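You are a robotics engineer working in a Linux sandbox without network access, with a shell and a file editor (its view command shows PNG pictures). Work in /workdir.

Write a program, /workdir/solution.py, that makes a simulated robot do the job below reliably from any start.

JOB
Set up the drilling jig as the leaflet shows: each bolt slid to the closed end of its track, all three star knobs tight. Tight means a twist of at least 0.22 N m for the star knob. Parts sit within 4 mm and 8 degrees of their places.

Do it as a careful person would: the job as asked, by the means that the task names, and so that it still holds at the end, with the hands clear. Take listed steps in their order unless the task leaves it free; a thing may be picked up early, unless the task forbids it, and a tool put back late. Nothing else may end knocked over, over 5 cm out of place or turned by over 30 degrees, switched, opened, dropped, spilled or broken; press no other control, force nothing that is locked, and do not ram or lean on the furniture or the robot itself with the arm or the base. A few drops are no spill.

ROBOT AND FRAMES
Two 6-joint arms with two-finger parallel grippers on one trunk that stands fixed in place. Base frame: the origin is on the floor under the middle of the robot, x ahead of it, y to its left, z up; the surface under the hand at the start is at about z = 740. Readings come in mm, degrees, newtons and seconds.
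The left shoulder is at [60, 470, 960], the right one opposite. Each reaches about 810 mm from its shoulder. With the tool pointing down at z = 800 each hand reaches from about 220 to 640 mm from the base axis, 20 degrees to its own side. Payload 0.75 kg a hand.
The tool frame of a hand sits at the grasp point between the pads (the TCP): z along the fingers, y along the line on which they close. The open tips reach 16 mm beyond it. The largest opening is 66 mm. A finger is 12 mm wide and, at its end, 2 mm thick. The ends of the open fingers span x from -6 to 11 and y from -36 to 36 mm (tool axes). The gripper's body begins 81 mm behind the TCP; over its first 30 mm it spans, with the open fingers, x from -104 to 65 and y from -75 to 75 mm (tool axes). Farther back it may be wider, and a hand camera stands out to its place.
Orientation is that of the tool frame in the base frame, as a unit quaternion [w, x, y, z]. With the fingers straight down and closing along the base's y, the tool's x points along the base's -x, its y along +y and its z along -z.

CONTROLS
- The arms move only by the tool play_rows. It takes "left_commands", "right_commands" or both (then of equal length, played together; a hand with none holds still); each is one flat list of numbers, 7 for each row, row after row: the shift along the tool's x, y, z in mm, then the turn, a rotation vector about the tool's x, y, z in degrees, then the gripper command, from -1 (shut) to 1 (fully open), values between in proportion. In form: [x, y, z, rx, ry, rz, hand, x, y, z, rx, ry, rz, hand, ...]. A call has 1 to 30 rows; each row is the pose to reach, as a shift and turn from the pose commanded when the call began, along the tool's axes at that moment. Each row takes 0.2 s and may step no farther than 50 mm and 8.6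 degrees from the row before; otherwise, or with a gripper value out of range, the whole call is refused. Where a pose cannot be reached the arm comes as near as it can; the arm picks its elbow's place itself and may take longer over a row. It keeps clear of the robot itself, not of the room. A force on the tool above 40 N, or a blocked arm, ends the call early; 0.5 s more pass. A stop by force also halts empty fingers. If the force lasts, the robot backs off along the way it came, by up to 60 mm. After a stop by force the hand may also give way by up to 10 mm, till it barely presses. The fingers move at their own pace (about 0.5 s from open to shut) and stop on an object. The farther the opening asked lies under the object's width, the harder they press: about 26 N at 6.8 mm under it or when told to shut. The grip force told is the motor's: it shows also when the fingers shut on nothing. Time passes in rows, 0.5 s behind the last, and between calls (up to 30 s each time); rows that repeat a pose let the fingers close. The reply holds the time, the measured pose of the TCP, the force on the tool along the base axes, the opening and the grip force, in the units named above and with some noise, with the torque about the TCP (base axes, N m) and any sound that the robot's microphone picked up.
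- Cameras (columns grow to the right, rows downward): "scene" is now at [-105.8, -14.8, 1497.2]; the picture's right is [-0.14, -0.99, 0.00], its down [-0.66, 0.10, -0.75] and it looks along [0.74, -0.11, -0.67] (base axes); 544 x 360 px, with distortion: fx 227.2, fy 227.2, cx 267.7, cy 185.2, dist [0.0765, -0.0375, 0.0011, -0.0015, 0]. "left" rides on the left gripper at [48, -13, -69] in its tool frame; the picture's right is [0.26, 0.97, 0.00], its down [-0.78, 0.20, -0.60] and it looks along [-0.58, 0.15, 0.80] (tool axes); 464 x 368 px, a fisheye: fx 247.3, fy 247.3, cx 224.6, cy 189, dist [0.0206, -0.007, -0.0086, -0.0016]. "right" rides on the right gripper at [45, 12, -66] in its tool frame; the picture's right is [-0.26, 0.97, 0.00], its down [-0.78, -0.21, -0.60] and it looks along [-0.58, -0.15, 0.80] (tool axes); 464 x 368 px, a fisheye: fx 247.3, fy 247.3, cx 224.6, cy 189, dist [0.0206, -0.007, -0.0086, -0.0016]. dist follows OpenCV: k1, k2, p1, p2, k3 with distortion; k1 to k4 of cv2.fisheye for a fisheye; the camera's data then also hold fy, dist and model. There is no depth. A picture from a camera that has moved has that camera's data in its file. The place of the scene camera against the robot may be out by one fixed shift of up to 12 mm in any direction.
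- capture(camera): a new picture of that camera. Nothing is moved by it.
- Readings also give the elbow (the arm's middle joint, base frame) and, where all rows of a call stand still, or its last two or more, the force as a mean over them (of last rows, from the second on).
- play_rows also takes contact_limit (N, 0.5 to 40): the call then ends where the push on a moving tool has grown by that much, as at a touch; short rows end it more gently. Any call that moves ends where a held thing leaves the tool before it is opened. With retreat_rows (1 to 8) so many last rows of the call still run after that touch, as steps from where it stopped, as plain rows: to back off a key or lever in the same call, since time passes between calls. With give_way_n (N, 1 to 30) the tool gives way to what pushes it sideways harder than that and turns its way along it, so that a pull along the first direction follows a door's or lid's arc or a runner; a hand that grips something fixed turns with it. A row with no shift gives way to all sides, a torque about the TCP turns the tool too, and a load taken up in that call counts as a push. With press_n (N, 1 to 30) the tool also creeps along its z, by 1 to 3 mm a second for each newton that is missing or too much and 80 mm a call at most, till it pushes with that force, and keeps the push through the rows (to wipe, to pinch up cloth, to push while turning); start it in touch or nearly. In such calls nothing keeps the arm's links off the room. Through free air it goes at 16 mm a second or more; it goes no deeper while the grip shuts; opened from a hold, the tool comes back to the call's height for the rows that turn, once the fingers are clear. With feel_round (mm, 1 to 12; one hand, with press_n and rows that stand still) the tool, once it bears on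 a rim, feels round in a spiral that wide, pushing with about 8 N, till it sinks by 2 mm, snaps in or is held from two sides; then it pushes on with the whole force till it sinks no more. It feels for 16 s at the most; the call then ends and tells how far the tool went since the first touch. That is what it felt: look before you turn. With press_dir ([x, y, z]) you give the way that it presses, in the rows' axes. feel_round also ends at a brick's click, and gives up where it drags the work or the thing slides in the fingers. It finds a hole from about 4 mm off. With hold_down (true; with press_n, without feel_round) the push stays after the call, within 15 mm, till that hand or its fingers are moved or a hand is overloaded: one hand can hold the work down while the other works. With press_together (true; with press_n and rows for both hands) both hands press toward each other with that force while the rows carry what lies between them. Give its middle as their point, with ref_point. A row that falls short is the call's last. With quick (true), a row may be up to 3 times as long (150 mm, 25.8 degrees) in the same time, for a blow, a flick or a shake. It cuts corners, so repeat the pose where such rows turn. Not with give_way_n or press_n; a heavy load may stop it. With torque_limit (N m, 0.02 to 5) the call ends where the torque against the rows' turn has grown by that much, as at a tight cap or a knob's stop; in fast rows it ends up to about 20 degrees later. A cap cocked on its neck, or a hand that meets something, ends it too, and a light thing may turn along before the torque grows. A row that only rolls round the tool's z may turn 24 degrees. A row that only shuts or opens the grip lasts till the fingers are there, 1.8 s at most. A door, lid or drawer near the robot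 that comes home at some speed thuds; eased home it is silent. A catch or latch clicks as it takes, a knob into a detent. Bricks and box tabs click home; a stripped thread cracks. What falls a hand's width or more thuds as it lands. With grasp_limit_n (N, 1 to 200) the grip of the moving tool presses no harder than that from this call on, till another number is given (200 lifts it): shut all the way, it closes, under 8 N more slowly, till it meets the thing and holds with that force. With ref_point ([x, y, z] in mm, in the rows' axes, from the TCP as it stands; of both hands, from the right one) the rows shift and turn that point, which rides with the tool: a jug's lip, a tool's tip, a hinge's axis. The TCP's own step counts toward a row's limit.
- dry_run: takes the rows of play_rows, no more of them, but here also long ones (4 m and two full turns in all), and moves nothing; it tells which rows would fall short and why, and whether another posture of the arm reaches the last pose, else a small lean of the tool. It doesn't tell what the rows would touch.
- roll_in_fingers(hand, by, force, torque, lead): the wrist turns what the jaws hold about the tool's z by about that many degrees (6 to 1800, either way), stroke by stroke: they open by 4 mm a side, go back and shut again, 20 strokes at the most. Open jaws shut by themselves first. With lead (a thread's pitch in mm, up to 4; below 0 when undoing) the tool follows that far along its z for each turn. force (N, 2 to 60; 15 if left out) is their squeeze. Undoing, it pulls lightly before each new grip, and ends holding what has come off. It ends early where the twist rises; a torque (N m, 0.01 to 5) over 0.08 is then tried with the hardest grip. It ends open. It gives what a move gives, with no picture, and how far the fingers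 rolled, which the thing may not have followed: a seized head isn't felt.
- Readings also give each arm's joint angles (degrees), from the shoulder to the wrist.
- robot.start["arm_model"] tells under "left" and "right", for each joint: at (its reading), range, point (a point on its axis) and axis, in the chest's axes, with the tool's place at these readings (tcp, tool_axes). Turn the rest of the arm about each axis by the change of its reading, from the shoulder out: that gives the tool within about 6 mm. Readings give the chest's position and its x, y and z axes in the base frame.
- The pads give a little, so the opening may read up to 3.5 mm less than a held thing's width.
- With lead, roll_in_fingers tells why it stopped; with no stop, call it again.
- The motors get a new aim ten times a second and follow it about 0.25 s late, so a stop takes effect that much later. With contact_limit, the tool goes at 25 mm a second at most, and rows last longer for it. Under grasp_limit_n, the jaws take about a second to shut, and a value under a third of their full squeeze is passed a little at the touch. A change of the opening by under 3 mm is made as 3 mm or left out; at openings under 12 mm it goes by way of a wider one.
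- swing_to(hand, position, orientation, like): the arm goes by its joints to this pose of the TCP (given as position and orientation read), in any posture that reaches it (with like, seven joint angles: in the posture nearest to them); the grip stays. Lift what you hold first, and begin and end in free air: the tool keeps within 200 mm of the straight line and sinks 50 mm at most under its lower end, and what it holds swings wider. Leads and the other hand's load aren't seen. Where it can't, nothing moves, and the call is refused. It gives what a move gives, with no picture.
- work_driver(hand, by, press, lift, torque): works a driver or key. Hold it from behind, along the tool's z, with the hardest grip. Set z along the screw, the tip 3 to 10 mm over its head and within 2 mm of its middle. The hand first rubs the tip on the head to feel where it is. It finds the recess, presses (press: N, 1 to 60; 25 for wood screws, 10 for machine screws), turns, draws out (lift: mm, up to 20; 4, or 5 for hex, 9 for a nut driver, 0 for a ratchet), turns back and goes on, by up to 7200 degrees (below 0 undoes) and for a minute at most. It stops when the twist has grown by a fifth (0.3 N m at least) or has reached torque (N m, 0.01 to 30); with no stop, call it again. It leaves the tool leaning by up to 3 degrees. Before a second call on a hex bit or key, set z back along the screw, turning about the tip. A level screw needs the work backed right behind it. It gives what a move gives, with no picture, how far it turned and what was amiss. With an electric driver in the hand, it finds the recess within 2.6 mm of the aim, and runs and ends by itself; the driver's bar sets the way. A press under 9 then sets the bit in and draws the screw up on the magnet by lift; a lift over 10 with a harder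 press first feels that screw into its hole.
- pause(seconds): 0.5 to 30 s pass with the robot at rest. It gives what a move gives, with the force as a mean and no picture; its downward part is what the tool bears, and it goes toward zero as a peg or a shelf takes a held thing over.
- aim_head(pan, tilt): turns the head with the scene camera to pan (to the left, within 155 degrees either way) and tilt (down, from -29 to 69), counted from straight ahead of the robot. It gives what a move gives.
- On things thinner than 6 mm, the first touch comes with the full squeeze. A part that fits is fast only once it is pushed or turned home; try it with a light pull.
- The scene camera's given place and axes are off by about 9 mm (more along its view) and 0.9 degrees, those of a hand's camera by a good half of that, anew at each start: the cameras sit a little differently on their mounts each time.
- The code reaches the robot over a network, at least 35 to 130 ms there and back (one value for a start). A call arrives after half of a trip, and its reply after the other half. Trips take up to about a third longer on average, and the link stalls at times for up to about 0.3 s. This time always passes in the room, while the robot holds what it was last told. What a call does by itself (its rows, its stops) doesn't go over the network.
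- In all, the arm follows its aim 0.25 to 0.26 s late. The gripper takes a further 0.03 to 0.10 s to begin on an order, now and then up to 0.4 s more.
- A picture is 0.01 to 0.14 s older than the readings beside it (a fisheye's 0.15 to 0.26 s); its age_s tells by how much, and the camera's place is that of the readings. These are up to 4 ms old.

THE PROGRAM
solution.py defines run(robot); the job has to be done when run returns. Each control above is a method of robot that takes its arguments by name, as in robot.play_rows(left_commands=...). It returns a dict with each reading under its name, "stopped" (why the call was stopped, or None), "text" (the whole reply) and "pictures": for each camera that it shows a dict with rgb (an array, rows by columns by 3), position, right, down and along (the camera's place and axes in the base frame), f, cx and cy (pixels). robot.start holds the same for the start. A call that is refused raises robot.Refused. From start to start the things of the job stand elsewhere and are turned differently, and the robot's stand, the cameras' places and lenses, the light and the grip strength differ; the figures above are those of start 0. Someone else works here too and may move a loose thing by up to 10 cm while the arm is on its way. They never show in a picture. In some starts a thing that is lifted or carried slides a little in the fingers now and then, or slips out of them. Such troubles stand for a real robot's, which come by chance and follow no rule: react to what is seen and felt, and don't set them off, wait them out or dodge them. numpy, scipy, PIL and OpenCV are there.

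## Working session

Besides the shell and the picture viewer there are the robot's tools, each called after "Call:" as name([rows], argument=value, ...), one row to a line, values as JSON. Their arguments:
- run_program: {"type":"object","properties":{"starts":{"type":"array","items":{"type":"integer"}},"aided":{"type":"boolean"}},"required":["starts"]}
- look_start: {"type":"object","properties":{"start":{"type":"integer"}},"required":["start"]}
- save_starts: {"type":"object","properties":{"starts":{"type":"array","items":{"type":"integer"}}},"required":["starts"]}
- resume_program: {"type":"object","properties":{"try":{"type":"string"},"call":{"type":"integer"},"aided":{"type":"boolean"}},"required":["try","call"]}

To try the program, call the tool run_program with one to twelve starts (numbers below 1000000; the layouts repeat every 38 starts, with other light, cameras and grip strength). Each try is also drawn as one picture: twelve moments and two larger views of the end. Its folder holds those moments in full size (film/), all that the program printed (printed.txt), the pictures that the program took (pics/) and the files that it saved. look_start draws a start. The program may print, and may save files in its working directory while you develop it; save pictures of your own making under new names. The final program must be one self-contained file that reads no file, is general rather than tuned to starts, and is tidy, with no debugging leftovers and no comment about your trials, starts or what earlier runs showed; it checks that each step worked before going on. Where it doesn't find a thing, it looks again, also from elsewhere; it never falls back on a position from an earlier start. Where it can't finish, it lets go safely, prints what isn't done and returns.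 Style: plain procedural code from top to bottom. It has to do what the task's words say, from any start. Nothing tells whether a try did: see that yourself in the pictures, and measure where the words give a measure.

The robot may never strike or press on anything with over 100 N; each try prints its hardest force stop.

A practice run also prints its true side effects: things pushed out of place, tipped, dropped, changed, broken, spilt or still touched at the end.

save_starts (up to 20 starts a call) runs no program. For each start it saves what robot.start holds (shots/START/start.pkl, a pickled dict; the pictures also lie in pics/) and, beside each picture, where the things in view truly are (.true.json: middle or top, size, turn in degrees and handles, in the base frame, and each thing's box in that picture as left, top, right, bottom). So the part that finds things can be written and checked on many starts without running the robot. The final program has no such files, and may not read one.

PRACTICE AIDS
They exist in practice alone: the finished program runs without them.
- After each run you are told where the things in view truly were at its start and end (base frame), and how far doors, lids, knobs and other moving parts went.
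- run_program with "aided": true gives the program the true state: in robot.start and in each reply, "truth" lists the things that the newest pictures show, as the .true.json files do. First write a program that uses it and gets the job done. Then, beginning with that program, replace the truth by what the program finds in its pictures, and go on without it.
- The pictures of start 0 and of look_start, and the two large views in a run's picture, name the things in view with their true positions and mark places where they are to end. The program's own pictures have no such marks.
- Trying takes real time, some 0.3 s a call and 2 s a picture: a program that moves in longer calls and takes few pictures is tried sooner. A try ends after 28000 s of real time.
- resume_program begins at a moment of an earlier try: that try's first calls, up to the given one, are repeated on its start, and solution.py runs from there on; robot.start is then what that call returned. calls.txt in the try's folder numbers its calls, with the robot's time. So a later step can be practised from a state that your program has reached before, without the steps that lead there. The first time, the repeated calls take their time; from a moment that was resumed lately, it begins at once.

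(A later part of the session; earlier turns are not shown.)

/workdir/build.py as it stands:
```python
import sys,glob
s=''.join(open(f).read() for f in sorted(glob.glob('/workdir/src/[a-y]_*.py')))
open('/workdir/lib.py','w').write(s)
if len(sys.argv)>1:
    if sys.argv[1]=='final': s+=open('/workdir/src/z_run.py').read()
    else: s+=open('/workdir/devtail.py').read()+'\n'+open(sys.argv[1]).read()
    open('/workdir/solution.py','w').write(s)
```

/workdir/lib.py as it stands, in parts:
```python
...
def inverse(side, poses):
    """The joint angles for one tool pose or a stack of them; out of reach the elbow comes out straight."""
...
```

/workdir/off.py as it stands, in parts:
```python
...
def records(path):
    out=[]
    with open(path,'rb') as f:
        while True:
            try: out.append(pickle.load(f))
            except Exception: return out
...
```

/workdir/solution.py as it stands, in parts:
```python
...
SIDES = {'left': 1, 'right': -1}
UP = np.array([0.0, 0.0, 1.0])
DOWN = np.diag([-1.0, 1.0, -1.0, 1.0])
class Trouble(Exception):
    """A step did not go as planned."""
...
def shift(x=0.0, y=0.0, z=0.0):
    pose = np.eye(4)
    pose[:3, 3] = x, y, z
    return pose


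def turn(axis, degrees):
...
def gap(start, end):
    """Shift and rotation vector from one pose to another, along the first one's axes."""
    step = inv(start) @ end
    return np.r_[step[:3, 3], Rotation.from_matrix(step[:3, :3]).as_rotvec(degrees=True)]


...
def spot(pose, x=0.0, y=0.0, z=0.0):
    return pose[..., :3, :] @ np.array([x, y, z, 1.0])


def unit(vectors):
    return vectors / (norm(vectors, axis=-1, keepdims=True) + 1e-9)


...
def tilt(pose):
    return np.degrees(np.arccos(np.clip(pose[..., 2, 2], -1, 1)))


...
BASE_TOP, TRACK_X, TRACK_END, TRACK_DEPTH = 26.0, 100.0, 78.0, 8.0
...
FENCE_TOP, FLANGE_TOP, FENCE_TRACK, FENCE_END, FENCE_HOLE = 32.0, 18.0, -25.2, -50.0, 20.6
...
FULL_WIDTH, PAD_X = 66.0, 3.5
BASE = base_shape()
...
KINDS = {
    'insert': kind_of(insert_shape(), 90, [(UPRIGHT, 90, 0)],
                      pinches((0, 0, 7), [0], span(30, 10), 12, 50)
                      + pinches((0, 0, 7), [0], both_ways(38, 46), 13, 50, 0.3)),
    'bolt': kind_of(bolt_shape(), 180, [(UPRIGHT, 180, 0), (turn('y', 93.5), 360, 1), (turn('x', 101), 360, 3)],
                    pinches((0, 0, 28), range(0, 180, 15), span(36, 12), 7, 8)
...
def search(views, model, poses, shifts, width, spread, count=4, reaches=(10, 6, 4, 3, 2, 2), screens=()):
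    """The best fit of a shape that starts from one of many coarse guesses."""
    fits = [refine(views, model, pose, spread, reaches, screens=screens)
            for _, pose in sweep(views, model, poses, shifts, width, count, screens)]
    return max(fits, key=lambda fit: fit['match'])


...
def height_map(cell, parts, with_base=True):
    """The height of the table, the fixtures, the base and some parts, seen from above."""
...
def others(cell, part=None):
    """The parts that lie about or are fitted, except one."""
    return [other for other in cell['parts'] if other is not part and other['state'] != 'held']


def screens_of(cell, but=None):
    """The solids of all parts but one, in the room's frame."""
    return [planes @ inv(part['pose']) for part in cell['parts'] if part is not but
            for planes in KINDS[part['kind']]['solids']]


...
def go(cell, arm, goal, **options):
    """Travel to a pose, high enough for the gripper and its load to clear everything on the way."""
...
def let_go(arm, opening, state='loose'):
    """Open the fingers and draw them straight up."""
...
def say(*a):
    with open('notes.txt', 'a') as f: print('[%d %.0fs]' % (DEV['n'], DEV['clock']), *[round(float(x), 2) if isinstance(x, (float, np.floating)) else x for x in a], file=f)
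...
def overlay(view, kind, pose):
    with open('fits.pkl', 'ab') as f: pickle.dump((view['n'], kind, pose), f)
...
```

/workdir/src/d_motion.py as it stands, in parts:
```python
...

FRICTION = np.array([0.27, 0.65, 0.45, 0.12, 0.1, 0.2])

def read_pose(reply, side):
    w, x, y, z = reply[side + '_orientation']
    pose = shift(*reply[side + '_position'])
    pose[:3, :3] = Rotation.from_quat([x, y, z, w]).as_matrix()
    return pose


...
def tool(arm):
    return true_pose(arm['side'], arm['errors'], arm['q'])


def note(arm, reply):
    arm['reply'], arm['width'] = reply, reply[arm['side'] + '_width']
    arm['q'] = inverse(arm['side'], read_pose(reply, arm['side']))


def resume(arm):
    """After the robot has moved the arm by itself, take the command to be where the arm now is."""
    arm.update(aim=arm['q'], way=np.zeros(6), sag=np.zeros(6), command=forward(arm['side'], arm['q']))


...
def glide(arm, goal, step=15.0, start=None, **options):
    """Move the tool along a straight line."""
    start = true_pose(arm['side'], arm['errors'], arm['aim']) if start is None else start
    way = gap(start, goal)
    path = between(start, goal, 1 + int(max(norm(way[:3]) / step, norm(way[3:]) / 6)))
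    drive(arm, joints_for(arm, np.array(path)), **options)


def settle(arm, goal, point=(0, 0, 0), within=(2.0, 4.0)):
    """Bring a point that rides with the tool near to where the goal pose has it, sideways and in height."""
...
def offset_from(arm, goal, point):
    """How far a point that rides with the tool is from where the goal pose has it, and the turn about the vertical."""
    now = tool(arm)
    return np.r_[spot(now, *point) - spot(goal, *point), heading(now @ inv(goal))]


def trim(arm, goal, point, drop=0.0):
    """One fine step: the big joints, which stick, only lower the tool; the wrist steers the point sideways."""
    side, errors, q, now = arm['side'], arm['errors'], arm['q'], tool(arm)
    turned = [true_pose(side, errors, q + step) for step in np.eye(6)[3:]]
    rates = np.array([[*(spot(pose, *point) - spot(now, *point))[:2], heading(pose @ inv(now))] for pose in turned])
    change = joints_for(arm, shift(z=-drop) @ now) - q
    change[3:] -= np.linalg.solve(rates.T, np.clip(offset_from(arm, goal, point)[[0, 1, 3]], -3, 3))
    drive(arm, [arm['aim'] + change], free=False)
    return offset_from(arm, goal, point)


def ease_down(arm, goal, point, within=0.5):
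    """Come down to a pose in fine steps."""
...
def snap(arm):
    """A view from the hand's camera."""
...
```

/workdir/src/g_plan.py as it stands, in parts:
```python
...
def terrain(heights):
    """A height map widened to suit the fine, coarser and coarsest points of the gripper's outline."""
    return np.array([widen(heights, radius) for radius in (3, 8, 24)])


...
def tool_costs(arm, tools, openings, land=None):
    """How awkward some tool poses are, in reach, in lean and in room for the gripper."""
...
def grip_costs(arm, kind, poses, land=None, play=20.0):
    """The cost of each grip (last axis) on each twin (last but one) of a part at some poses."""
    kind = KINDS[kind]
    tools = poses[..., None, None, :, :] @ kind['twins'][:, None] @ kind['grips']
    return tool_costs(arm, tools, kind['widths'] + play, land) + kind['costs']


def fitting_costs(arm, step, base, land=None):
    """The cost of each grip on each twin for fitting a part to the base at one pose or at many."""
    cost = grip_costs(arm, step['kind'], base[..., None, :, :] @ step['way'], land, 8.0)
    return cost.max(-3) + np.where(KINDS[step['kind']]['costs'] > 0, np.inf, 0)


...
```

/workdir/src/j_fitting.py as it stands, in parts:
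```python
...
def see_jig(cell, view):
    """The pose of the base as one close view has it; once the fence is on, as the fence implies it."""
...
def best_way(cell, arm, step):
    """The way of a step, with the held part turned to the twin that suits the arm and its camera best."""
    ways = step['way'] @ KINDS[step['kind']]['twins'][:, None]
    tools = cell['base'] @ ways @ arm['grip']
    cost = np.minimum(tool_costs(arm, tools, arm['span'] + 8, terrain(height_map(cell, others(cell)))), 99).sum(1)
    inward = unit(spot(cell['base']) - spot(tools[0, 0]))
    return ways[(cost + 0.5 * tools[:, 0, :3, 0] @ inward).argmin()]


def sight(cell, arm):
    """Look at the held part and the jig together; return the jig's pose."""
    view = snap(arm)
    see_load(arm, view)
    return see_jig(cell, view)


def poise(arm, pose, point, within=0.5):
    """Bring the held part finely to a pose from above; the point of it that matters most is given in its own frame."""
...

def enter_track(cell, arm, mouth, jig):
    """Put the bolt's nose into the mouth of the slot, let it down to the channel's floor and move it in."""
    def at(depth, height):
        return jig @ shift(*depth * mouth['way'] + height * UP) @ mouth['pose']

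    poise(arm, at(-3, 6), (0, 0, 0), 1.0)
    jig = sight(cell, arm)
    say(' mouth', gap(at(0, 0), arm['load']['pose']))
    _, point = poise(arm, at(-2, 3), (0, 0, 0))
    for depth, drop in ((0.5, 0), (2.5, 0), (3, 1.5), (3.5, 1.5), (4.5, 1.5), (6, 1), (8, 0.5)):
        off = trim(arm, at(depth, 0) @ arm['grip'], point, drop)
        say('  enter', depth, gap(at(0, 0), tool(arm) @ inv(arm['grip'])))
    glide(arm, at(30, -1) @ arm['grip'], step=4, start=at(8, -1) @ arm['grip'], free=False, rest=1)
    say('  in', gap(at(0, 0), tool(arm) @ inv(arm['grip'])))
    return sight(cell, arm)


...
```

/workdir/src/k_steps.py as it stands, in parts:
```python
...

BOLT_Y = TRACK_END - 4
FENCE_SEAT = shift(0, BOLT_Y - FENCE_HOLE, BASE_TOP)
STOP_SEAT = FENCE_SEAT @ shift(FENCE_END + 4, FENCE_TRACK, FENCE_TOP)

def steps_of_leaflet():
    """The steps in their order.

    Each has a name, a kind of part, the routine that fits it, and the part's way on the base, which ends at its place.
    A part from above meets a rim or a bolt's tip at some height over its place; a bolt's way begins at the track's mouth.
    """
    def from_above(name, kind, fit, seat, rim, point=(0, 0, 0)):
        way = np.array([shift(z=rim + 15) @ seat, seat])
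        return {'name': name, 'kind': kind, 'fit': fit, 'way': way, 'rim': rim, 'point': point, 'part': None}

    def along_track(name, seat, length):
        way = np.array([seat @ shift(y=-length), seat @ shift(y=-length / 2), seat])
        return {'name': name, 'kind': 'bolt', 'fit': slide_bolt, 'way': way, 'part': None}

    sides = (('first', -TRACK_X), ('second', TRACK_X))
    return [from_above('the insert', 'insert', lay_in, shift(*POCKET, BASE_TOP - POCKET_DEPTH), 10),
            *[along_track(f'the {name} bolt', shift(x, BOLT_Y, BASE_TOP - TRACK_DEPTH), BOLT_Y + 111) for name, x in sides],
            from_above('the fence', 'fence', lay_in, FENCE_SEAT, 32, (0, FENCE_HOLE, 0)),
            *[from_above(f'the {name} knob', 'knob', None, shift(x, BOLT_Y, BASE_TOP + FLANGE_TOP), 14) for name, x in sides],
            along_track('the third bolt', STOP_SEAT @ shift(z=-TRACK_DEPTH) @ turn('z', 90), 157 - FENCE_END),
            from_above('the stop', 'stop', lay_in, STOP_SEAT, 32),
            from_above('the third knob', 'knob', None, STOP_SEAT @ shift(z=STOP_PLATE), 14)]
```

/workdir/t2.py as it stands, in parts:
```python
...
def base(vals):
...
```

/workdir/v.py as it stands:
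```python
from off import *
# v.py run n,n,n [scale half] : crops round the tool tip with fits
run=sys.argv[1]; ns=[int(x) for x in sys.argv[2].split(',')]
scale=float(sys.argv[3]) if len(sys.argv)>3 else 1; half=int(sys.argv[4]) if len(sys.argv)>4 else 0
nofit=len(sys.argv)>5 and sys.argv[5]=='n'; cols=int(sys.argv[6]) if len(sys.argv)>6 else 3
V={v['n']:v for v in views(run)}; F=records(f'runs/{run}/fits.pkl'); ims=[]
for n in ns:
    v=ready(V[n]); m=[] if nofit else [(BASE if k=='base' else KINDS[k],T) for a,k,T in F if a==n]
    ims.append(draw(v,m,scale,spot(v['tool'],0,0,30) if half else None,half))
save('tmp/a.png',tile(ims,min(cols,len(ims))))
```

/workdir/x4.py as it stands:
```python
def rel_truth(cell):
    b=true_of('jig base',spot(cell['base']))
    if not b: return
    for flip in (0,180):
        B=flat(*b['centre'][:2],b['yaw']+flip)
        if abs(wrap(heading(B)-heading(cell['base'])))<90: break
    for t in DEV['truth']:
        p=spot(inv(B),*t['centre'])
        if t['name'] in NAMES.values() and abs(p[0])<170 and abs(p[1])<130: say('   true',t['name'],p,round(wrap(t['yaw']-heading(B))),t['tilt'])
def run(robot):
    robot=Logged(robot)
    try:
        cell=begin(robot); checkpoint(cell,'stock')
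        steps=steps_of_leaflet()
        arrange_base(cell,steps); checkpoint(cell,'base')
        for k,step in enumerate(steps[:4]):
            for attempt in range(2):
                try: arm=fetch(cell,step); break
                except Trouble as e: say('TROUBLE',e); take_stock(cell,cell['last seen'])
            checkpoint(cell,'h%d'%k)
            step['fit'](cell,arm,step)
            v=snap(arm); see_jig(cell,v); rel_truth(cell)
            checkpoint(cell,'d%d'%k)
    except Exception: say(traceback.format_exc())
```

View /workdir/tmp/a.png

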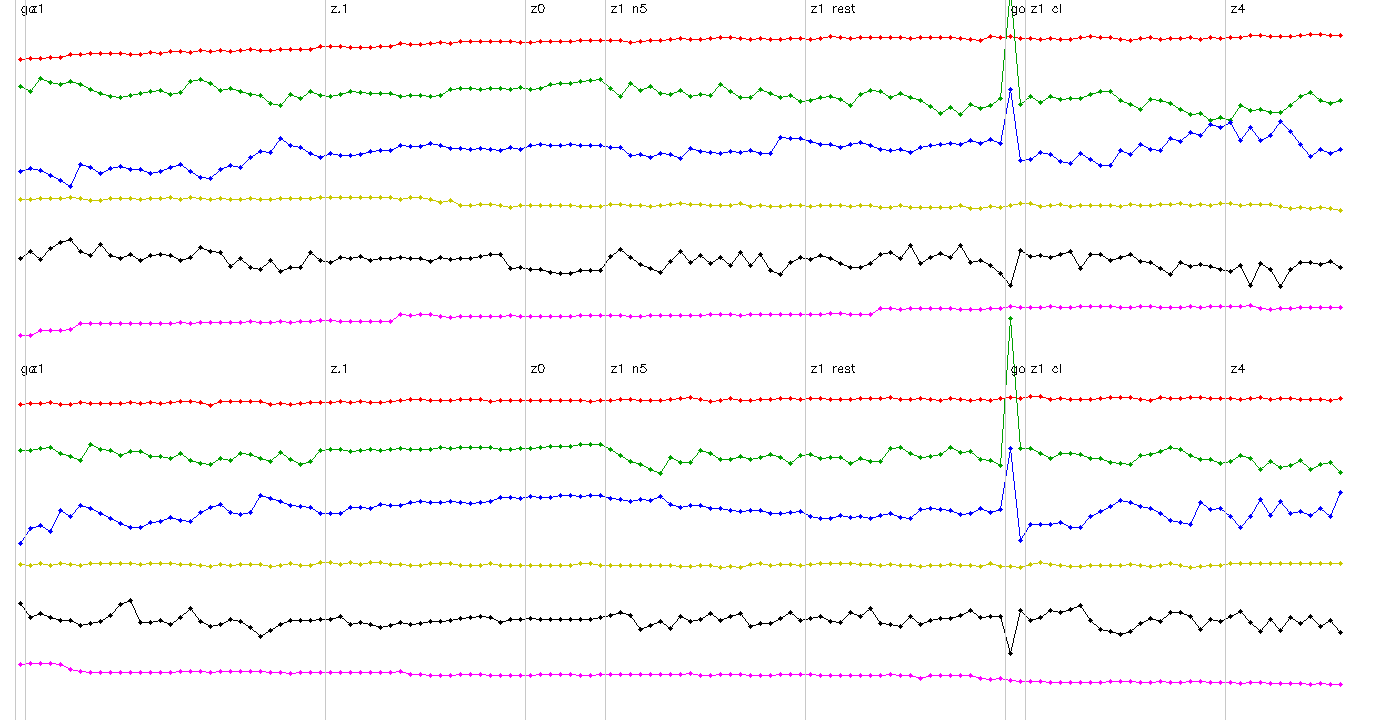

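```bash
cd /workdir && python - <<'E'
p='src/d_motion.py'; s=open(p).read()
s=s.replace("FRICTION = np.array([0.27, 0.65, 0.45, 0.12, 0.1, 0.2])","FRICTION = np.array([0.25, 0.6, 0.4, 0.03, 0.03, 0.08])")
s=s.replace("change[3:] -= np.linalg.solve(rates.T, np.clip(offset_from(arm, goal, point)[[0, 1, 3]], -3, 3))","change[3:] -= np.linalg.solve(rates.T, np.clip(0.85 * offset_from(arm, goal, point)[[0, 1, 3]], -3, 3))")
open(p,'w').write(s)
p='src/k_steps.py'; s=open(p).read()
s=s.replace("BOLT_Y = TRACK_END - 4\n","BOLT_Y = TRACK_END - 10.5\n").replace("shift(FENCE_END + 4,","shift(FENCE_END + 10.5,").replace("157 - FENCE_END","150.5 - FENCE_END")
s=s.replace("'knob', None,","'knob', screw_on,")
open(p,'w').write(s)
p='src/g_plan.py'; s=open(p).read()
s=s.replace('''    cost = grip_costs(arm, step['kind'], base[..., None, :, :] @ step['way'], land, 8.0)
    return cost.max(-3) + np.where(KINDS[step['kind']]['costs'] > 0, np.inf, 0)
''','''    kind = KINDS[step['kind']]
    cost = grip_costs(arm, step['kind'], base[..., None, :, :] @ step['way'], land, 8.0).max(-3)
    return cost + looking_away(step['way'][0] @ kind['twins'][:, None] @ kind['grips']) + np.where(kind['costs'] > 0, np.inf, 0)
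''')
s=s.replace('''def fitting_costs(''','''def looking_away(tools):
    """The cost of a hand's camera facing away from the base; the tool poses are in the base's frame."""
    return np.maximum(0.3 - (tools[..., :2, 0] * tools[..., :2, 3]).sum(-1) / 150, 0)


def fitting_costs(''')
open(p,'w').write(s)

p='src/j_fitting.py'; s=open(p).read()
s=s.replace('''    inward = unit(spot(cell['base']) - spot(tools[0, 0]))
    return ways[(cost + 0.5 * tools[:, 0, :3, 0] @ inward).argmin()]
''','''    return ways[(cost + 2 * looking_away(ways[:, 0] @ arm['grip'])).argmin()]
''').replace("99).sum(1)","99).max(1)")
s=s[:s.index('def enter_track')]+'''def see_fitted(cell, view, part, guesses, spread):
    """Find a fitted part among some guessed poses."""
    model = KINDS[part['kind']]
    screens = screens_of(cell, part) + [planes @ inv(cell['base']) for planes in BASE['solids']]
    return search([view], model, guesses, np.zeros((1, 3)), 1.2, spread, min(len(guesses), 4), (6, 4, 3, 2, 2), screens)


def enter_track(cell, arm, step):
    """Put the bolt's head into the mouth of a track, until it can stand there by itself."""
    mouth = best_way(cell, arm, step)[0]
    along = step['way'][0][:3, 1]

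    def at(depth, height):
        return jig @ shift(*depth * along + height * UP) @ mouth

    jig = cell['base']
    go(cell, arm, at(2, 22) @ arm['grip'], rest=2)
    jig = sight(cell, arm)
    for height in (1.5, 2.5, 0.5, 3.5, 1.5, -0.5):
        glide(arm, at(2, 14) @ arm['grip'], step=8, rest=1)
        settle(arm, at(2, 14) @ arm['grip'], spot(inv(arm['grip'])))
        poise(arm, at(-2.5, 12), (0, 0, 0), 2.0)
        poise(arm, at(-3, 5), (0, 0, 0), 1.0)
        jig = sight(cell, arm)
        say(' mouth', gap(at(0, 0), arm['load']['pose']))
        _, point = poise(arm, at(-2, height), (0, 0, 0))
        drop = 0
        for depth in (0.5, 3, 5, 7, 9, 11, 13, 15, 15):
            off = trim(arm, at(depth, 0) @ arm['grip'], point, drop)
            drop = 0.7 * (norm(off[:2]) > 1.5)
            say('  enter', depth, gap(at(0, 0), tool(arm) @ inv(arm['grip'])))
        view = snap(arm)
        jig = see_jig(cell, view)
        there = spot(inv(at(0, 0)) @ view['tool'] @ inv(arm['grip']))
        say(' entered', gap(at(0, 0), view['tool'] @ inv(arm['grip'])))
        if abs(there[1]) > 12.5 and there[2] < 4:
            part = arm['load']
            let_go(arm, 24, 'fitted')
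            part['pose'] = cell['base'] @ shift(*abs(there[1]) * along) @ mouth
            return part
        for depth in (8, 5, 2, -1, -3):
            trim(arm, at(depth, 0) @ arm['grip'], point)
    raise Trouble(f"{step['name']} does not enter its track")


def track_to_go(cell, view, step, reach):
    """How far a bolt in its track is seen to be from the closed end; return that and the jig's pose."""
    jig, seat = see_jig(cell, view), step['way'][-1]
    guess = spot(inv(cell['base'] @ seat) @ step['part']['pose'])[1]
    places = np.unique(np.clip(guess + span(reach, 1), spot(inv(seat) @ step['way'][0])[1], 2))
    fit = see_fitted(cell, view, step['part'], [jig @ seat @ shift(y=y) for y in places], [0.7, 3, 0.7, 2, 1, 1])
    y = spot(inv(jig @ seat) @ fit['pose'])[1]
    say(' in track', gap(jig @ seat, fit['pose']), fit['match']); overlay(view, 'bolt', fit['pose'])
    if fit['match'] < 0.2:
        raise Trouble(f"{step['name']} is not in its track")
    step['part']['pose'] = cell['base'] @ seat @ shift(y=y)
    return -y, jig


PUSH_OPENING = 36.0
PUSHES = np.array([shift(0, -4, TRACK_DEPTH + 5 + abs(pitch) / 12) @ turn('z', yaw) @ turn('x', lean) @ turn('y', pitch)
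                   @ turn('z', 90 - 90 * s) @ DOWN @ shift(-PAD_X, s * PUSH_OPENING / 2, -16)
                   for yaw in span(20, 10) for lean in (2, 10, 20) for pitch in span(36, 12) for s in (-1, 1)])


def push_home(cell, step):
    """Push a bolt along its track, low on its shank and with the inside of one finger, so that it cannot bind."""
    seat, bolt = step['way'][-1], step['part']
    tools = np.array([inv(cell['base']) @ bolt['pose'] @ inv(seat) @ seat, seat])
    left = norm(spot(tools[0]) - spot(seat))
    tools = np.array([seat @ shift(y=-y) for y in np.linspace(left + 8, 0, 5)])[:, None] @ PUSHES
    land = terrain(height_map(cell, others(cell, bolt)))
    costs = np.array([tool_costs(cell[side], cell['base'] @ tools, PUSH_OPENING, land).max(0) for side in SIDES])
    costs += looking_away(tools).max(0) + 2 * PUSHES[:, 0, 1] ** 2
    costs += [[0.5 * (norm(spot(tool(cell[side])) - spot(bolt['pose'])) > 150)] for side in SIDES]
    a, k = np.unravel_index(costs.argmin(), costs.shape)
    say('push', a, costs.min(), 180 - tilt(PUSHES[k]))
    if not np.isfinite(costs[a, k]):
        raise Trouble(f"{step['name']} cannot be reached")
    arm = cell[list(SIDES)[a]]

    def at(to_go, height=0):
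        return jig @ seat @ shift(0, -to_go, height) @ PUSHES[k]

    jig, arm['opening'] = cell['base'], PUSH_OPENING
    go(cell, arm, at(left + 10, 38), rest=2)
    left, jig = track_to_go(cell, snap(arm), step, 12)
    for _ in range(4):
        glide(arm, at(left + 9, 12), step=8, rest=1)
        settle(arm, at(left + 9, 12), (0, 0, 16))
        ease_down(arm, at(left + 9, 0.5), (0, 0, 16), 1.5)
        for to_go in np.linspace(left, 3, 2 + int(left / 45)):
            glide(arm, at(to_go), step=7, rest=1)
            say('  pushed', to_go, gap(at(to_go), tool(arm)))
        jig = see_jig(cell, snap(arm))
        for to_go in (0, -2, -3):
            say('  home', trim(arm, at(to_go), (0, 0, 16)))
        glide(arm, at(8, 2), step=8)
        glide(arm, at(8, 34), step=10, rest=2)
        bolt['pose'] = cell['base'] @ seat
        left, jig = track_to_go(cell, snap(arm), step, 40)
        if left < 1.5:
            return
    raise Trouble(f"{step['name']} does not reach the end of its track")


def slide_bolt(cell, arm, step):
    step['part'] = enter_track(cell, arm, step)
    push_home(cell, step)


def screw_on(cell, arm, step):
    """Set a knob on the tip of its bolt and turn it until it is tight."""
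    seat = best_way(cell, arm, step)[-1]
    rim = shift(z=step['rim']) @ seat
    go(cell, arm, cell['base'] @ shift(z=22) @ rim @ arm['grip'], rest=2)
    jig = sight(cell, arm)
    poise(arm, jig @ shift(z=5) @ rim, (0, 0, 0), 1.0)
    jig = sight(cell, arm)
    say(' hover', gap(jig @ rim, arm['load']['pose']))
    goal, point = poise(arm, jig @ shift(z=2) @ rim, (0, 0, 0))
    goal = shift(z=-2) @ goal
    for drop in (1.5, 1.5, 1.5, 1.5, 1.5):
        say('  press', trim(arm, goal, point, drop))
    arm['load'].update(pose=cell['base'] @ seat, state='fitted')
    arm['load'] = None
    for _ in range(4):
        reply = cell['robot'].roll_in_fingers(hand=arm['side'], by=1800, force=15, torque=0.3, lead=1.25)
        note(arm, reply)
        say('  rolled', offset_from(arm, goal, point), arm['q'], arm['width'], reply['text'])
        if 'tight' in reply['text'] or 'rose' in reply['text']: break
    resume(arm)
    let_go(arm, 56)
'''
s=s.replace("""    tools = np.array([inv(cell['base']) @ bolt['pose'] @ inv(seat) @ seat, seat])
    left = norm(spot(tools[0]) - spot(seat))
""","""    left = norm(spot(bolt['pose']) - spot(cell['base'] @ seat))
""")
open(p,'w').write(s)
E
sed -i 's/steps\[:4\]/steps[:5]/' x4.py; python build.py x4.py && python -c "import ast;ast.parse(open('solution.py').read())"
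```

```text
(no output)
```

Call:
run_program(starts=[41,52,58,69], aided=true)

```text
start 41: the program ran to its end; ended at 243 s after 145 calls; force stops 0; side effects: jig bolt1 is still touched; picture: runs/020_start41/film.png
truly, at the start (base frame, mm): jig base middle [418.0, 74.0, 753.0], turned 84.0 degrees; backing insert middle [452.0, -295.0, 754.0], turned -114.0 degrees; jig fence middle [450.0, -169.0, 765.0], turned -180.0 degrees; fence stop middle [365.0, -377.0, 751.0], turned 97.0 degrees; track bolt middle [362.0, 458.0, 745.0], turned -90.0 degrees; track bolt middle [465.0, 323.0, 769.0], turned -90.0 degrees; track bolt middle [515.0, 322.0, 769.0], turned -113.0 degrees; star knob middle [406.0, 389.0, 767.0], turned 8.0 degrees; star knob middle [465.0, 398.0, 767.0], turned 90.0 degrees; star knob middle [540.0, 398.0, 767.0], turned 90.0 degrees; fence board middle [450.0, -220.0, 761.0], turned -90.0 degrees; knob board middle [465.0, 360.0, 744.0], turned -90.0 degrees
truly, at the end (base frame, mm): jig base middle [406.0, 78.0, 753.0], turned 81.0 degrees; backing insert middle [451.0, 92.0, 760.0], turned -99.0 degrees; jig fence middle [450.0, -169.0, 765.0], turned -180.0 degrees; fence stop middle [365.0, -377.0, 751.0], turned 97.0 degrees; track bolt middle [362.0, 458.0, 745.0], turned -90.0 degrees; track bolt middle [524.0, -20.0, 762.0], turned 80.0 degrees; star knob middle [540.0, 398.0, 767.0], turned 90.0 degrees; fence board middle [450.0, -220.0, 761.0], turned -90.0 degrees; leaflet middle [786.0, 169.0, 873.0], turned -76.0 degrees; knob board middle [465.0, 360.0, 744.0], turned -90.0 degrees

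start 52: the program ran to its end; ended at 552 s after 432 calls; force stops 0; side effects: jig bolt2 is still touched; picture: runs/020_start52/film.png
truly, at the start (base frame, mm): jig base middle [465.0, 12.0, 753.0], turned 89.0 degrees; backing insert middle [488.0, -479.0, 745.0], turned 150.0 degrees; jig fence middle [522.0, -281.0, 765.0], turned -173.0 degrees; fence stop middle [511.0, -383.0, 760.0], turned -110.0 degrees; track bolt middle [373.0, 225.0, 745.0], turned 173.0 degrees; track bolt middle [515.0, 223.0, 769.0], turned -90.0 degrees; track bolt middle [590.0, 223.0, 769.0], turned -90.0 degrees; star knob middle [392.0, 344.0, 758.0], turned -19.0 degrees; star knob middle [515.0, 298.0, 767.0], turned 90.0 degrees; star knob middle [598.0, 295.0, 767.0], turned -94.0 degrees; knob board middle [515.0, 260.0, 744.0], turned -90.0 degrees
truly, at the end (base frame, mm): jig base middle [382.0, 10.0, 753.0], turned 81.0 degrees; backing insert middle [427.0, 23.0, 760.0], turned 171.0 degrees; jig fence middle [522.0, -281.0, 765.0], turned -173.0 degrees; fence stop middle [511.0, -383.0, 760.0], turned -110.0 degrees; track bolt middle [373.0, 225.0, 745.0], turned 173.0 degrees; track bolt middle [305.0, -79.0, 778.0], turned -99.0 degrees; track bolt middle [513.0, 90.0, 770.0], turned -97.0 degrees; star knob middle [392.0, 344.0, 758.0], turned -19.0 degrees; star knob middle [515.0, 297.0, 767.0], turned 90.0 degrees; knob board middle [515.0, 260.0, 744.0], turned -90.0 degrees; fence board middle [500.0, -320.0, 761.0], turned -90.0 degrees; leaflet middle [836.0, 55.0, 873.0], turned -82.0 degrees

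start 58: the program ran to its end; ended at 318 s after 224 calls; force stops 0; side effects: jig bolt1 is still touched; picture: runs/020_start58/film.png
truly, at the start (base frame, mm): jig base middle [528.0, 46.0, 753.0], turned 5.0 degrees; backing insert middle [451.0, -363.0, 745.0], turned -73.0 degrees; jig fence middle [500.0, -169.0, 765.0], turned -180.0 degrees; fence stop middle [561.0, -366.0, 751.0], turned -133.0 degrees; track bolt middle [391.0, 366.0, 760.0], turned -131.0 degrees; track bolt middle [502.0, 333.0, 769.0], turned 54.0 degrees; track bolt middle [590.0, 322.0, 769.0], turned -90.0 degrees; star knob middle [430.0, 499.0, 758.0], turned 75.0 degrees; star knob middle [454.0, 298.0, 767.0], turned -7.0 degrees; star knob middle [642.0, 500.0, 758.0], turned 91.0 degrees; knob board middle [515.0, 360.0, 744.0], turned -90.0 degrees; fence board middle [500.0, -220.0, 761.0], turned -90.0 degrees
truly, at the end (base frame, mm): jig base middle [365.0, 58.0, 752.0], turned 5.0 degrees; backing insert middle [388.0, 18.0, 760.0], turned -85.0 degrees; jig fence middle [500.0, -169.0, 765.0], turned -180.0 degrees; fence stop middle [561.0, -366.0, 751.0], turned -133.0 degrees; track bolt middle [391.0, 366.0, 760.0], turned -131.0 degrees; track bolt middle [278.0, -62.0, 773.0], turned 29.0 degrees; track bolt middle [590.0, 322.0, 769.0], turned -90.0 degrees; star knob middle [430.0, 499.0, 758.0], turned 75.0 degrees; star knob middle [642.0, 500.0, 758.0], turned 91.0 degrees; fence board middle [500.0, -220.0, 761.0], turned -90.0 degrees

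start 69: the program ran to its end; ended at 442 s after 368 calls; force stops 0; side effects: none; picture: runs/020_start69/film.png
truly, at the start (base frame, mm): jig base middle [487.0, 42.0, 753.0], turned -92.0 degrees; backing insert middle [369.0, -310.0, 754.0], turned 68.0 degrees; jig fence middle [522.0, -219.0, 765.0], turned 171.0 degrees; fence stop middle [574.0, -416.0, 763.0], turned -2.0 degrees; track bolt middle [371.0, 280.0, 748.0], turned 99.0 degrees; track bolt middle [478.0, 287.0, 769.0], turned -171.0 degrees; track bolt middle [565.0, 261.0, 769.0], turned 87.0 degrees; star knob middle [355.0, 235.0, 758.0], turned -176.0 degrees; star knob middle [466.0, 363.0, 767.0], turned -91.0 degrees; star knob middle [590.0, 346.0, 767.0], turned 95.0 degrees; knob board middle [518.0, 302.0, 744.0], turned -85.0 degrees; fence board middle [515.0, -269.0, 761.0], turned -99.0 degrees
truly, at the end (base frame, mm): jig base middle [418.0, 40.0, 753.0], turned -91.0 degrees; backing insert middle [376.0, 21.0, 760.0], turned -91.0 degrees; jig fence middle [522.0, -219.0, 765.0], turned 171.0 degrees; track bolt middle [371.0, 280.0, 748.0], turned 99.0 degrees; track bolt middle [298.0, -64.0, 745.0], turned -96.0 degrees; star knob middle [355.0, 235.0, 758.0], turned -176.0 degrees; star knob middle [466.0, 363.0, 767.0], turned -91.0 degrees; star knob middle [590.0, 346.0, 767.0], turned 95.0 degrees; fence board middle [515.0, -269.0, 761.0], turned -99.0 degrees; knob board middle [518.0, 302.0, 744.0], turned -85.0 degrees
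```

```bash
cd /workdir && cat > n.sh <<'E'
#!/bin/bash
# n.sh run from-pattern [lines]
awk -v p="$2" '$0~p{f=1} f' runs/$1/notes.txt | grep -v 'checkpoint\|^ *File\|^ *~\|^ *\^' | cut -c1-${4:-150} | sed -E 's/ +/ /g; s/\[ /[/g; s/ \]/]/g; s/\.([] ])/\1/g; s/^\[([0-9]+) [0-9]+s\]/\1/' | head -n ${3:-90}
E
./n.sh 020_start41 'checkpoint h1' 25; echo; ./n.sh 020_start69 'checkpoint h1' 130 | grep -v 'load bolt'
```

```text
103 load bolt w 6.2 moved [12.1 0 -8.1 0 -11.6 0.1] m 0.26
103 base [0.2 1.2 0.3 -0 0.1 -0.1] m 0.8
145 load bolt w 6.2 moved [-1 0.2 -1 -0.2 -0.7 -1.5] m 0.21
145 Traceback (most recent call last):
 step['fit'](cell,arm,step)
 step['part'] = enter_track(cell, arm, step)
 jig = sight(cell, arm)
 return see_jig(cell, view)
 base = see_base(cell, view)
 r = inner(*a, **k)
 raise Trouble('the base is not where it was')
<run_path>.Trouble: the base is not where it was


111 base [0.5 1.2 0 -0 -0 -0] m 0.85
124 base [-0.4 -0 -0.1 -0 -0.1 -0] m 0.88
124 mouth [1.2 -1.8 3.3 -0 -1.7 -0.6]
136 enter 0.5 [1.2 -0.6 0.4 0.4 -1.8 -0.1]
137 enter 3 [0.3 3.2 0.4 1.4 -1.6 0.1]
138 enter 5 [-0.5 5 0.4 1.8 -1.5 -0.2]
139 enter 7 [-0.5 5.4 0.3 2.1 -1.4 0.3]
140 enter 9 [0.3 7.4 0.4 2.4 -1.6 0.1]
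141 enter 11 [0.1 11.1 0.1 3.5 -1.4 -0.4]
142 enter 13 [0.1 11.7 0.1 3.7 -1.4 -0.2]
143 enter 15 [0.2 13.6 0.2 4.3 -1.2 -0]
144 enter 15 [0.6 14.4 0.2 4.5 -1.4 -0]
145 base [0.2 0 -0 -0.1 -0 0] m 0.86
145 entered [1.1 14.7 0.3 4.5 -1.5 -0.2]
147 push 0 0.01 2.0
149 base [-0.1 -0 0.2 -0.1 0 -0] m 0.81
149 in track [0.1 -163.8 -0 -0.2 -0.2 0.1] 0.61
155 pushed 163.81 [0.1 0.2 0.6 -0.1 0 -0]
156 pushed 123.61 [-1.6 -0.5 -0.3 -0.4 -0.1 0]
157 pushed 83.4 [1.5 0.3 0.7 0.3 -0.2 -0.1]
158 pushed 43.2 [-1.4 -0.7 -0 0.2 -0.1 0.2]
159 pushed 3.0 [-1.3 0.3 0.6 0.2 0.4 -0.3]
160 base [-1.1 0 0.1 -0.1 0 -0.1] m 0.76
161 home [0 -0.8 -0.3 -0.1]
162 home [-0.9 0.2 -0.3 -0.1]
163 home [-1.3 0.4 -1.4 -0.1]
166 base [0.3 0.1 0.2 -0.2 0 -0] m 0.82
166 in track [-0.2 0.6 -0.1 0.4 -0.3 -0] 0.48
167 base [0.1 -0 0.2 -0.2 0 0] m 0.83
167 true backing insert [19.7 -41.7 20] 0 0
167 true track bolt [-99.2 69.3 38] 178 0
167 take bolt left cost 2.09 grip 6 lean 36.63 to None
170 loose bolt True [566.9 255.8 768.8] moved [-0.8 -0.3 -0.6 1.2 -0.4 -0.9] m 0.57 tilt 0.2
174 took True w 6.1
176 base [2 -0.6 0.2 0.1 -0.1 0.1] m 0.85
188 base [0.2 -0.1 0.2 0 -0.1 -0] m 0.84
188 mouth [0.4 3.9 4.6 -0.3 0.4 -0.2]
200 enter 0.5 [-0.4 0.4 -0.7 -1.1 0.4 -0.2]
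201 enter 3 [-1.4 -2.5 0.2 -1.8 0.8 -0]
202 enter 5 [1 -4 -1.3 -2.6 -0 -0.2]
203 enter 7 [-0.3 -6.4 -0.8 -3.1 0.1 -0.2]
204 enter 9 [-0.9 -8.1 -0.5 -3.5 0.3 0.2]
205 enter 11 [-0.5 -11.9 -0.8 -4.7 0.1 -0.1]
206 enter 13 [-0.7 -12.1 -0.8 -4.8 0.2 0.1]
207 enter 15 [-0.9 -12.6 -0.8 -5.4 0.1 -0.3]
208 enter 15 [-1.2 -13.2 -0.8 -6 -0 -0.5]
209 base [0 0.4 0.2 0 -0.1 0.2] m 0.87
209 entered [-0.7 -12 -1 -6 -0 -0.7]
224 base [0.9 1 0.7 0.1 -0.3 -0.1] m 0.84
224 mouth [0.9 5.2 3.3 -0 0.8 0.1]
232 enter 0.5 [-0.8 -0.9 1.9 -1 0.5 0.4]
233 enter 3 [1.6 -2.3 0.2 -1.9 -0.2 -0.4]
234 enter 5 [-0.2 -3.1 1 -2.2 0.3 -0.1]
235 enter 7 [-0.4 -4.4 -1 -2.9 0.2 -0.3]
236 enter 9 [-0.5 -4.8 -1.3 -3.3 -0 -0.3]
237 enter 11 [-0.7 -8.4 -2.2 -4.3 -0.1 0.2]
238 enter 13 [-0.9 -9.3 -2.1 -5 -0.1 0]
239 enter 15 [-1.1 -9.8 -2.1 -5.5 -0.3 -0.3]
240 enter 15 [-2.1 -12.7 -1.8 -6.6 -0.3 -0.2]
241 base [0 0.1 0.1 0 -0.1 0.7] m 0.84
241 entered [-0.4 -10.7 -1.4 -6.7 -0.1 -1]
271 base [-0.4 -4.1 0.4 0 -0.2 -1.6] m 0.85
271 mouth [-5.4 -2.8 5 -2.5 0.1 0.8]
281 enter 0.5 [1.5 -0 -2.3 -0.4 -0.2 0.2]
282 enter 3 [0.6 -1.9 -2.4 -1.1 0.3 0]
283 enter 5 [-0.6 -4.9 -2.2 -1.9 0.6 0]
284 enter 7 [-0.3 -5.8 -2.7 -2.3 0.4 -0.2]
285 enter 9 [-0.7 -6.4 -3 -3 0.2 -0]
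286 enter 11 [-1.2 -6.5 -3.1 -3.4 -0 -0.3]
287 enter 13 [-1.5 -7.6 -2.8 -4.4 -0.3 -0.3]
288 enter 15 [-1.7 -8.2 -3 -4.9 -0.4 -0.4]
289 enter 15 [-2.2 -10.3 -3.1 -5.6 -0.5 -0.1]
290 base [0.5 1 0.1 0.1 -0.1 0.5] m 0.86
290 entered [-0.6 -7.6 -2.5 -5.5 -0.5 -0.7]
311 base [0.3 -0.6 0.2 0 -0.1 -0.2] m 0.84
311 mouth [-0.3 2.8 4.3 -0.6 0.5 -0.7]
320 enter 0.5 [-0.3 -0.2 2 -1 0.5 0]
321 enter 3 [-0.2 -1.6 1.8 -1.5 0.5 -0]
322 enter 5 [0.2 -3.9 1.4 -2.3 0.3 -0.3]
323 enter 7 [0.4 -4.3 1 -2.6 0.1 -0.3]
324 enter 9 [-0.7 -5.4 1.4 -3.1 0.2 -0.2]
325 enter 11 [-1.7 -7.3 1 -4.4 0.1 -0]
326 enter 13 [-1.8 -7.7 0.6 -4.9 -0.1 -0.4]
327 enter 15 [-2.5 -9.6 0.2 -5.7 -0 -0.1]
328 enter 15 [-1.2 -10.2 -0.7 -6.6 -0.6 -0.5]
329 base [0.7 3.2 -0.3 0.1 -0 1] m 0.84
329 entered [1.4 -4.4 -0.2 -6.4 -0.5 -1.5]
345 base [-0.8 0 -0.4 0 0 -0] m 0.84
345 mouth [-5 2.4 -4.8 -0.5 7 -0.2]
354 enter 0.5 [0.1 -0.6 -1.4 -1 0.1 -0.4]
355 enter 3 [0.4 -3 -1.6 -1.4 -0.1 0]
356 enter 5 [-1.1 -4.9 -1.1 -1.8 0.4 0.2]
357 enter 7 [1.5 -5.3 -2.6 -2.2 -0.3 -0.3]
358 enter 9 [-0.3 -8.4 -2.5 -2.8 0.1 0.1]
359 enter 11 [0.2 -9.7 -2.5 -3.1 -0 -0.1]
360 enter 13 [-1.3 -14.2 -1.7 -4.2 0.3 0.3]
361 enter 15 [0.3 -15.6 -2.5 -4.6 -0 0.1]
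362 enter 15 [0.1 -15.3 -2.6 -4.6 -0 0]
363 base [-0.1 -0.3 0.2 0.1 -0.1 0] m 0.84
363 entered [0.3 -14.7 -3.2 -4.5 -0.2 -0.1]
365 push 1 0.58 12.16
368 base [-1 -0.4 -0.5 -0.4 -0.2 -0] m 0.73
368 in track [-0.1 -173.2 0 0.3 0 -0] 0.14
368 Traceback (most recent call last):
 step['fit'](cell,arm,step)
 push_home(cell, step)
 left, jig = track_to_go(cell, snap(arm), step, 12)
 raise Trouble(f"{step['name']} is not in its track")
<run_path>.Trouble: the second bolt is not in its track
```

```bash
cd /workdir && grep -h 'bolt' runs/020_start41/notes.txt | cut -c1-140; for s in 58 52; do echo; ./n.sh 020_start$s 'checkpoint h1' 200 | grep -v ' enter \|pushed\|home\| base '; done; python v.py 020_start41 103,145 3 70 y 4; cp tmp/a.png tmp/b.png;  python v.py 020_start41 103,145 3 70 n 4; python -c "
import cv2,numpy as np
cv2.imwrite('tmp/a.png',np.hstack([cv2.imread('tmp/b.png')[:,:420],cv2.imread('tmp/a.png')]))"
```

```text
[93 182s] take bolt left cost 1.42 grip 41 lean 36.71 to None
[96 191s]  loose bolt True [466.2 322.9 770.4] moved [-1.1  0.9  0.4 -0.2  1.3  0.9] m 0.68 tilt 0.2
[103 207s]  load bolt w 6.2 moved [ 12.1   0.   -8.1   0.  -11.6   0.1] m 0.26
[145 243s]  load bolt w 6.2 moved [-1.   0.2 -1.  -0.2 -0.7 -1.5] m 0.21
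  File "solution.py", line 1650, in slide_bolt

124 load bolt w 6.2 moved [-1.1 -0.3 -0.4 -0.2 0.4 -0.1] m 0.23
134 load bolt w 6.2 moved [0.1 -0 0 0 0.2 0.2] m 0.26
134 mouth [-0.1 -2.1 5.2 -1.1 -0.3 -0.2]
153 entered [1.7 11.7 -2.8 3.4 -0.6 0.6]
168 load bolt w 6.2 moved [-0.1 -0.1 0.1 -0.2 -0.3 -0.3] m 0.18
168 mouth [1 -0.9 0.4 -0.5 -0.6 -0]
189 entered [3.2 7.1 -2.2 3.8 -0.1 2.8]
204 load bolt w 5.9 moved [-0 0 0 -0.1 -0.4 -0.1] m 0.32
204 mouth [1.3 -3.6 4.7 -0.7 -0 0.3]
224 Traceback (most recent call last):
 step['fit'](cell,arm,step)
 step['part'] = enter_track(cell, arm, step)
 jig = see_jig(cell, view)
 r = inner(*a, **k)


136 load bolt w 6.3 moved [1.3 0 0.7 -0.1 2.6 -0.5] m 0.6
146 load bolt w 6.3 moved [-0.1 -0 0.1 0.1 0.2 0] m 0.63
146 mouth [-2.1 -3 5.2 0.2 -0.1 -0]
159 entered [-0.6 12.9 0.9 5.5 -0.7 0.1]
161 push 1 0.01 2.0
163 in track [-0.2 -166 -0.1 0.1 -0.2 -0] 0.54
180 in track [-0.1 0.6 -0.1 -0 -0.1 -0] 0.54
181 true backing insert [20.4 -42.5 20] 90 0
181 true track bolt [-99.6 67.6 38] 176 0
181 take bolt left cost 0.63 grip 54 lean 24.29 to None
185 loose bolt True [597.1 218.3 770.5] moved [-0.8 -3.9 0.5 0.4 -0.4 -0.2] m 0.69 tilt 0.25
190 took True w 6.3
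192 load bolt w 6.3 moved [-0.4 -0.1 -0.1 0.1 0.8 -0.5] m 0.58
199 load bolt w 6.3 moved [0.1 -0 -0.1 0.1 0 -0.3] m 0.6
199 mouth [-1.6 -3.4 3.4 -1.7 0.4 -0.6]
223 entered [-2.6 8.8 -10.6 3.9 1.5 -1.1]
239 load bolt w 6.3 moved [-0.3 -0.2 -4.9 0.6 -11.9 0.2] m 0.37
239 mouth [-0.1 -13.9 4.2 -12.6 -2.9 -0.1]
263 entered [-5.8 -1.6 -28.3 4.2 3.1 -2.6]
285 load bolt w 6.3 moved [-2.5 0.1 8.5 -0 2.7 0.5] m 0.4
285 mouth [4.7 3.5 12.4 3 1.4 1.9]
311 entered [-4 1.2 -9.3 4.8 1.1 -2.4]
326 load bolt w 6.3 moved [-1.1 0.1 0.2 0.1 -1.1 -1] m 0.64
326 mouth [-2.1 -9.4 2.7 -1.9 -0.9 -2.4]
348 entered [-0.7 4.3 -1.5 4.7 2 -1.2]
364 load bolt w 6.3 moved [0.1 0.1 0.5 0.1 -0.6 -1.6] m 0.6
364 mouth [-2.1 -7 4.8 -0.5 -0.2 -2.3]
381 entered [-0.4 10.7 -3.5 5.4 2.1 -0.3]
401 load bolt w 6.3 moved [-0.2 0.1 0.3 0.1 -0.7 -0.6] m 0.66
401 mouth [-2.5 -7.3 5.6 -0.9 -0.2 -1.4]
427 entered [-1.2 8.3 -9.9 5 0.5 -2.5]
432 Traceback (most recent call last):
 step['fit'](cell,arm,step)
 step['part'] = enter_track(cell, arm, step)
```

View /workdir/tmp/a.png

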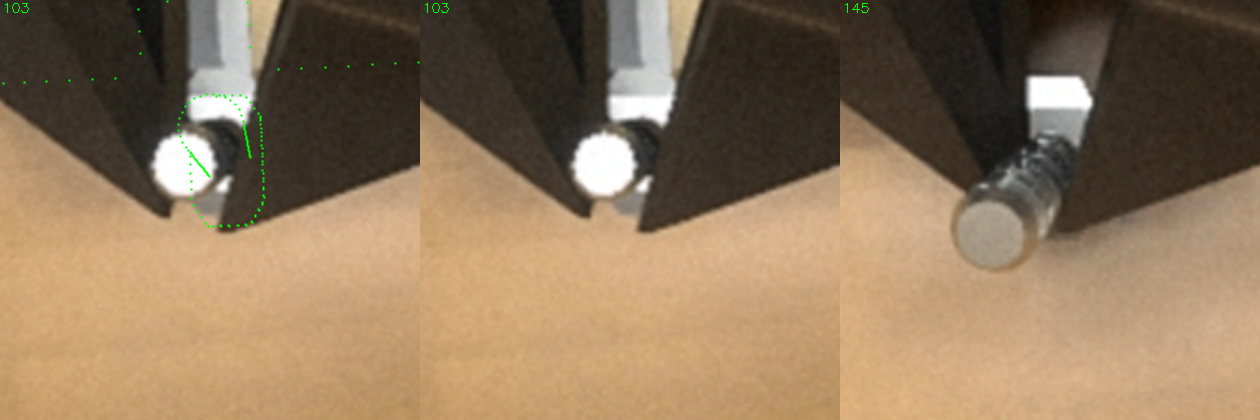

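```bash
cd /workdir && python - <<'E'
from off import *
np.set_printoptions(precision=3)
L=records('runs/020_start52/log.pkl')
for side in SIDES:
    Q=np.array([inverse(side,read_pose(r,side)) for n,name,k,r in L if 'left_position' in r])
    J=np.array([r[side+'_joint angles'] for n,name,k,r in L if 'left_position' in r])[:,[0,1,3,4,5,6]]
    sg=np.sign((Q*J).sum(0)); print(side,sg,np.median(Q-J*sg,0),(Q-J*sg).std(0))
E
```

```text
left [-1.  1.  1. -1.  1. -1.] [ 0.007 -0.096  0.11  -0.036 -0.015 -0.018] [0.037 0.075 0.137 0.063 0.11  0.072]
right [1. 1. 1. 1. 1. 1.] [ 0.02  -0.106  0.08   0.018 -0.044  0.03 ] [0.059 0.047 0.058 0.048 0.059 0.064]
```

```bash
cd /workdir && python - <<'E'
from off import *
import lib
np.set_printoptions(precision=3)
for run in ('020_start52','019_start61','019_start41'):
    L=records(f'runs/{run}/log.pkl')
    D=[(side,read_pose(r,side),np.array(r[side+'_joint angles'])[[0,1,3,4,5,6]]*[SIDES[side]*-1,1,1,SIDES[side]*-1,1,SIDES[side]*-1],r['chest position'] if 'chest position' in r else None) for n,name,k,r in L[::3] if 'left_position' in r for side in SIDES]
    def f(x):
        lib.ELBOW_OFFSET,lib.UPPER_ARM,lib.FOREARM,lib.HAND=x[:4]
        return np.ravel([(inverse(s,shift(*-x[4:7])@P)-J) for s,P,J,c in D])
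    s=least_squares(f,[60,300,300,199.75,0,0,0]); print(s.x,s.fun.reshape(-1,6).std(0),D[0][3])
E
```

```text
[ 59.491 299.961 300.172 199.988  -0.098   0.024   0.3  ] [0.05  0.066 0.11  0.058 0.091 0.074] [0.0, 0.2, 960.1]
[ 59.568 299.878 300.263 199.539  -0.314  -0.025  -0.156] [0.044 0.046 0.069 0.071 0.075 0.083] [0.2, -0.2, 960.0]
[ 59.52  300.106 300.009 199.488  -0.109  -0.048  -0.456] [0.046 0.044 0.062 0.066 0.074 0.074] [0.2, -0.0, 960.0]
```

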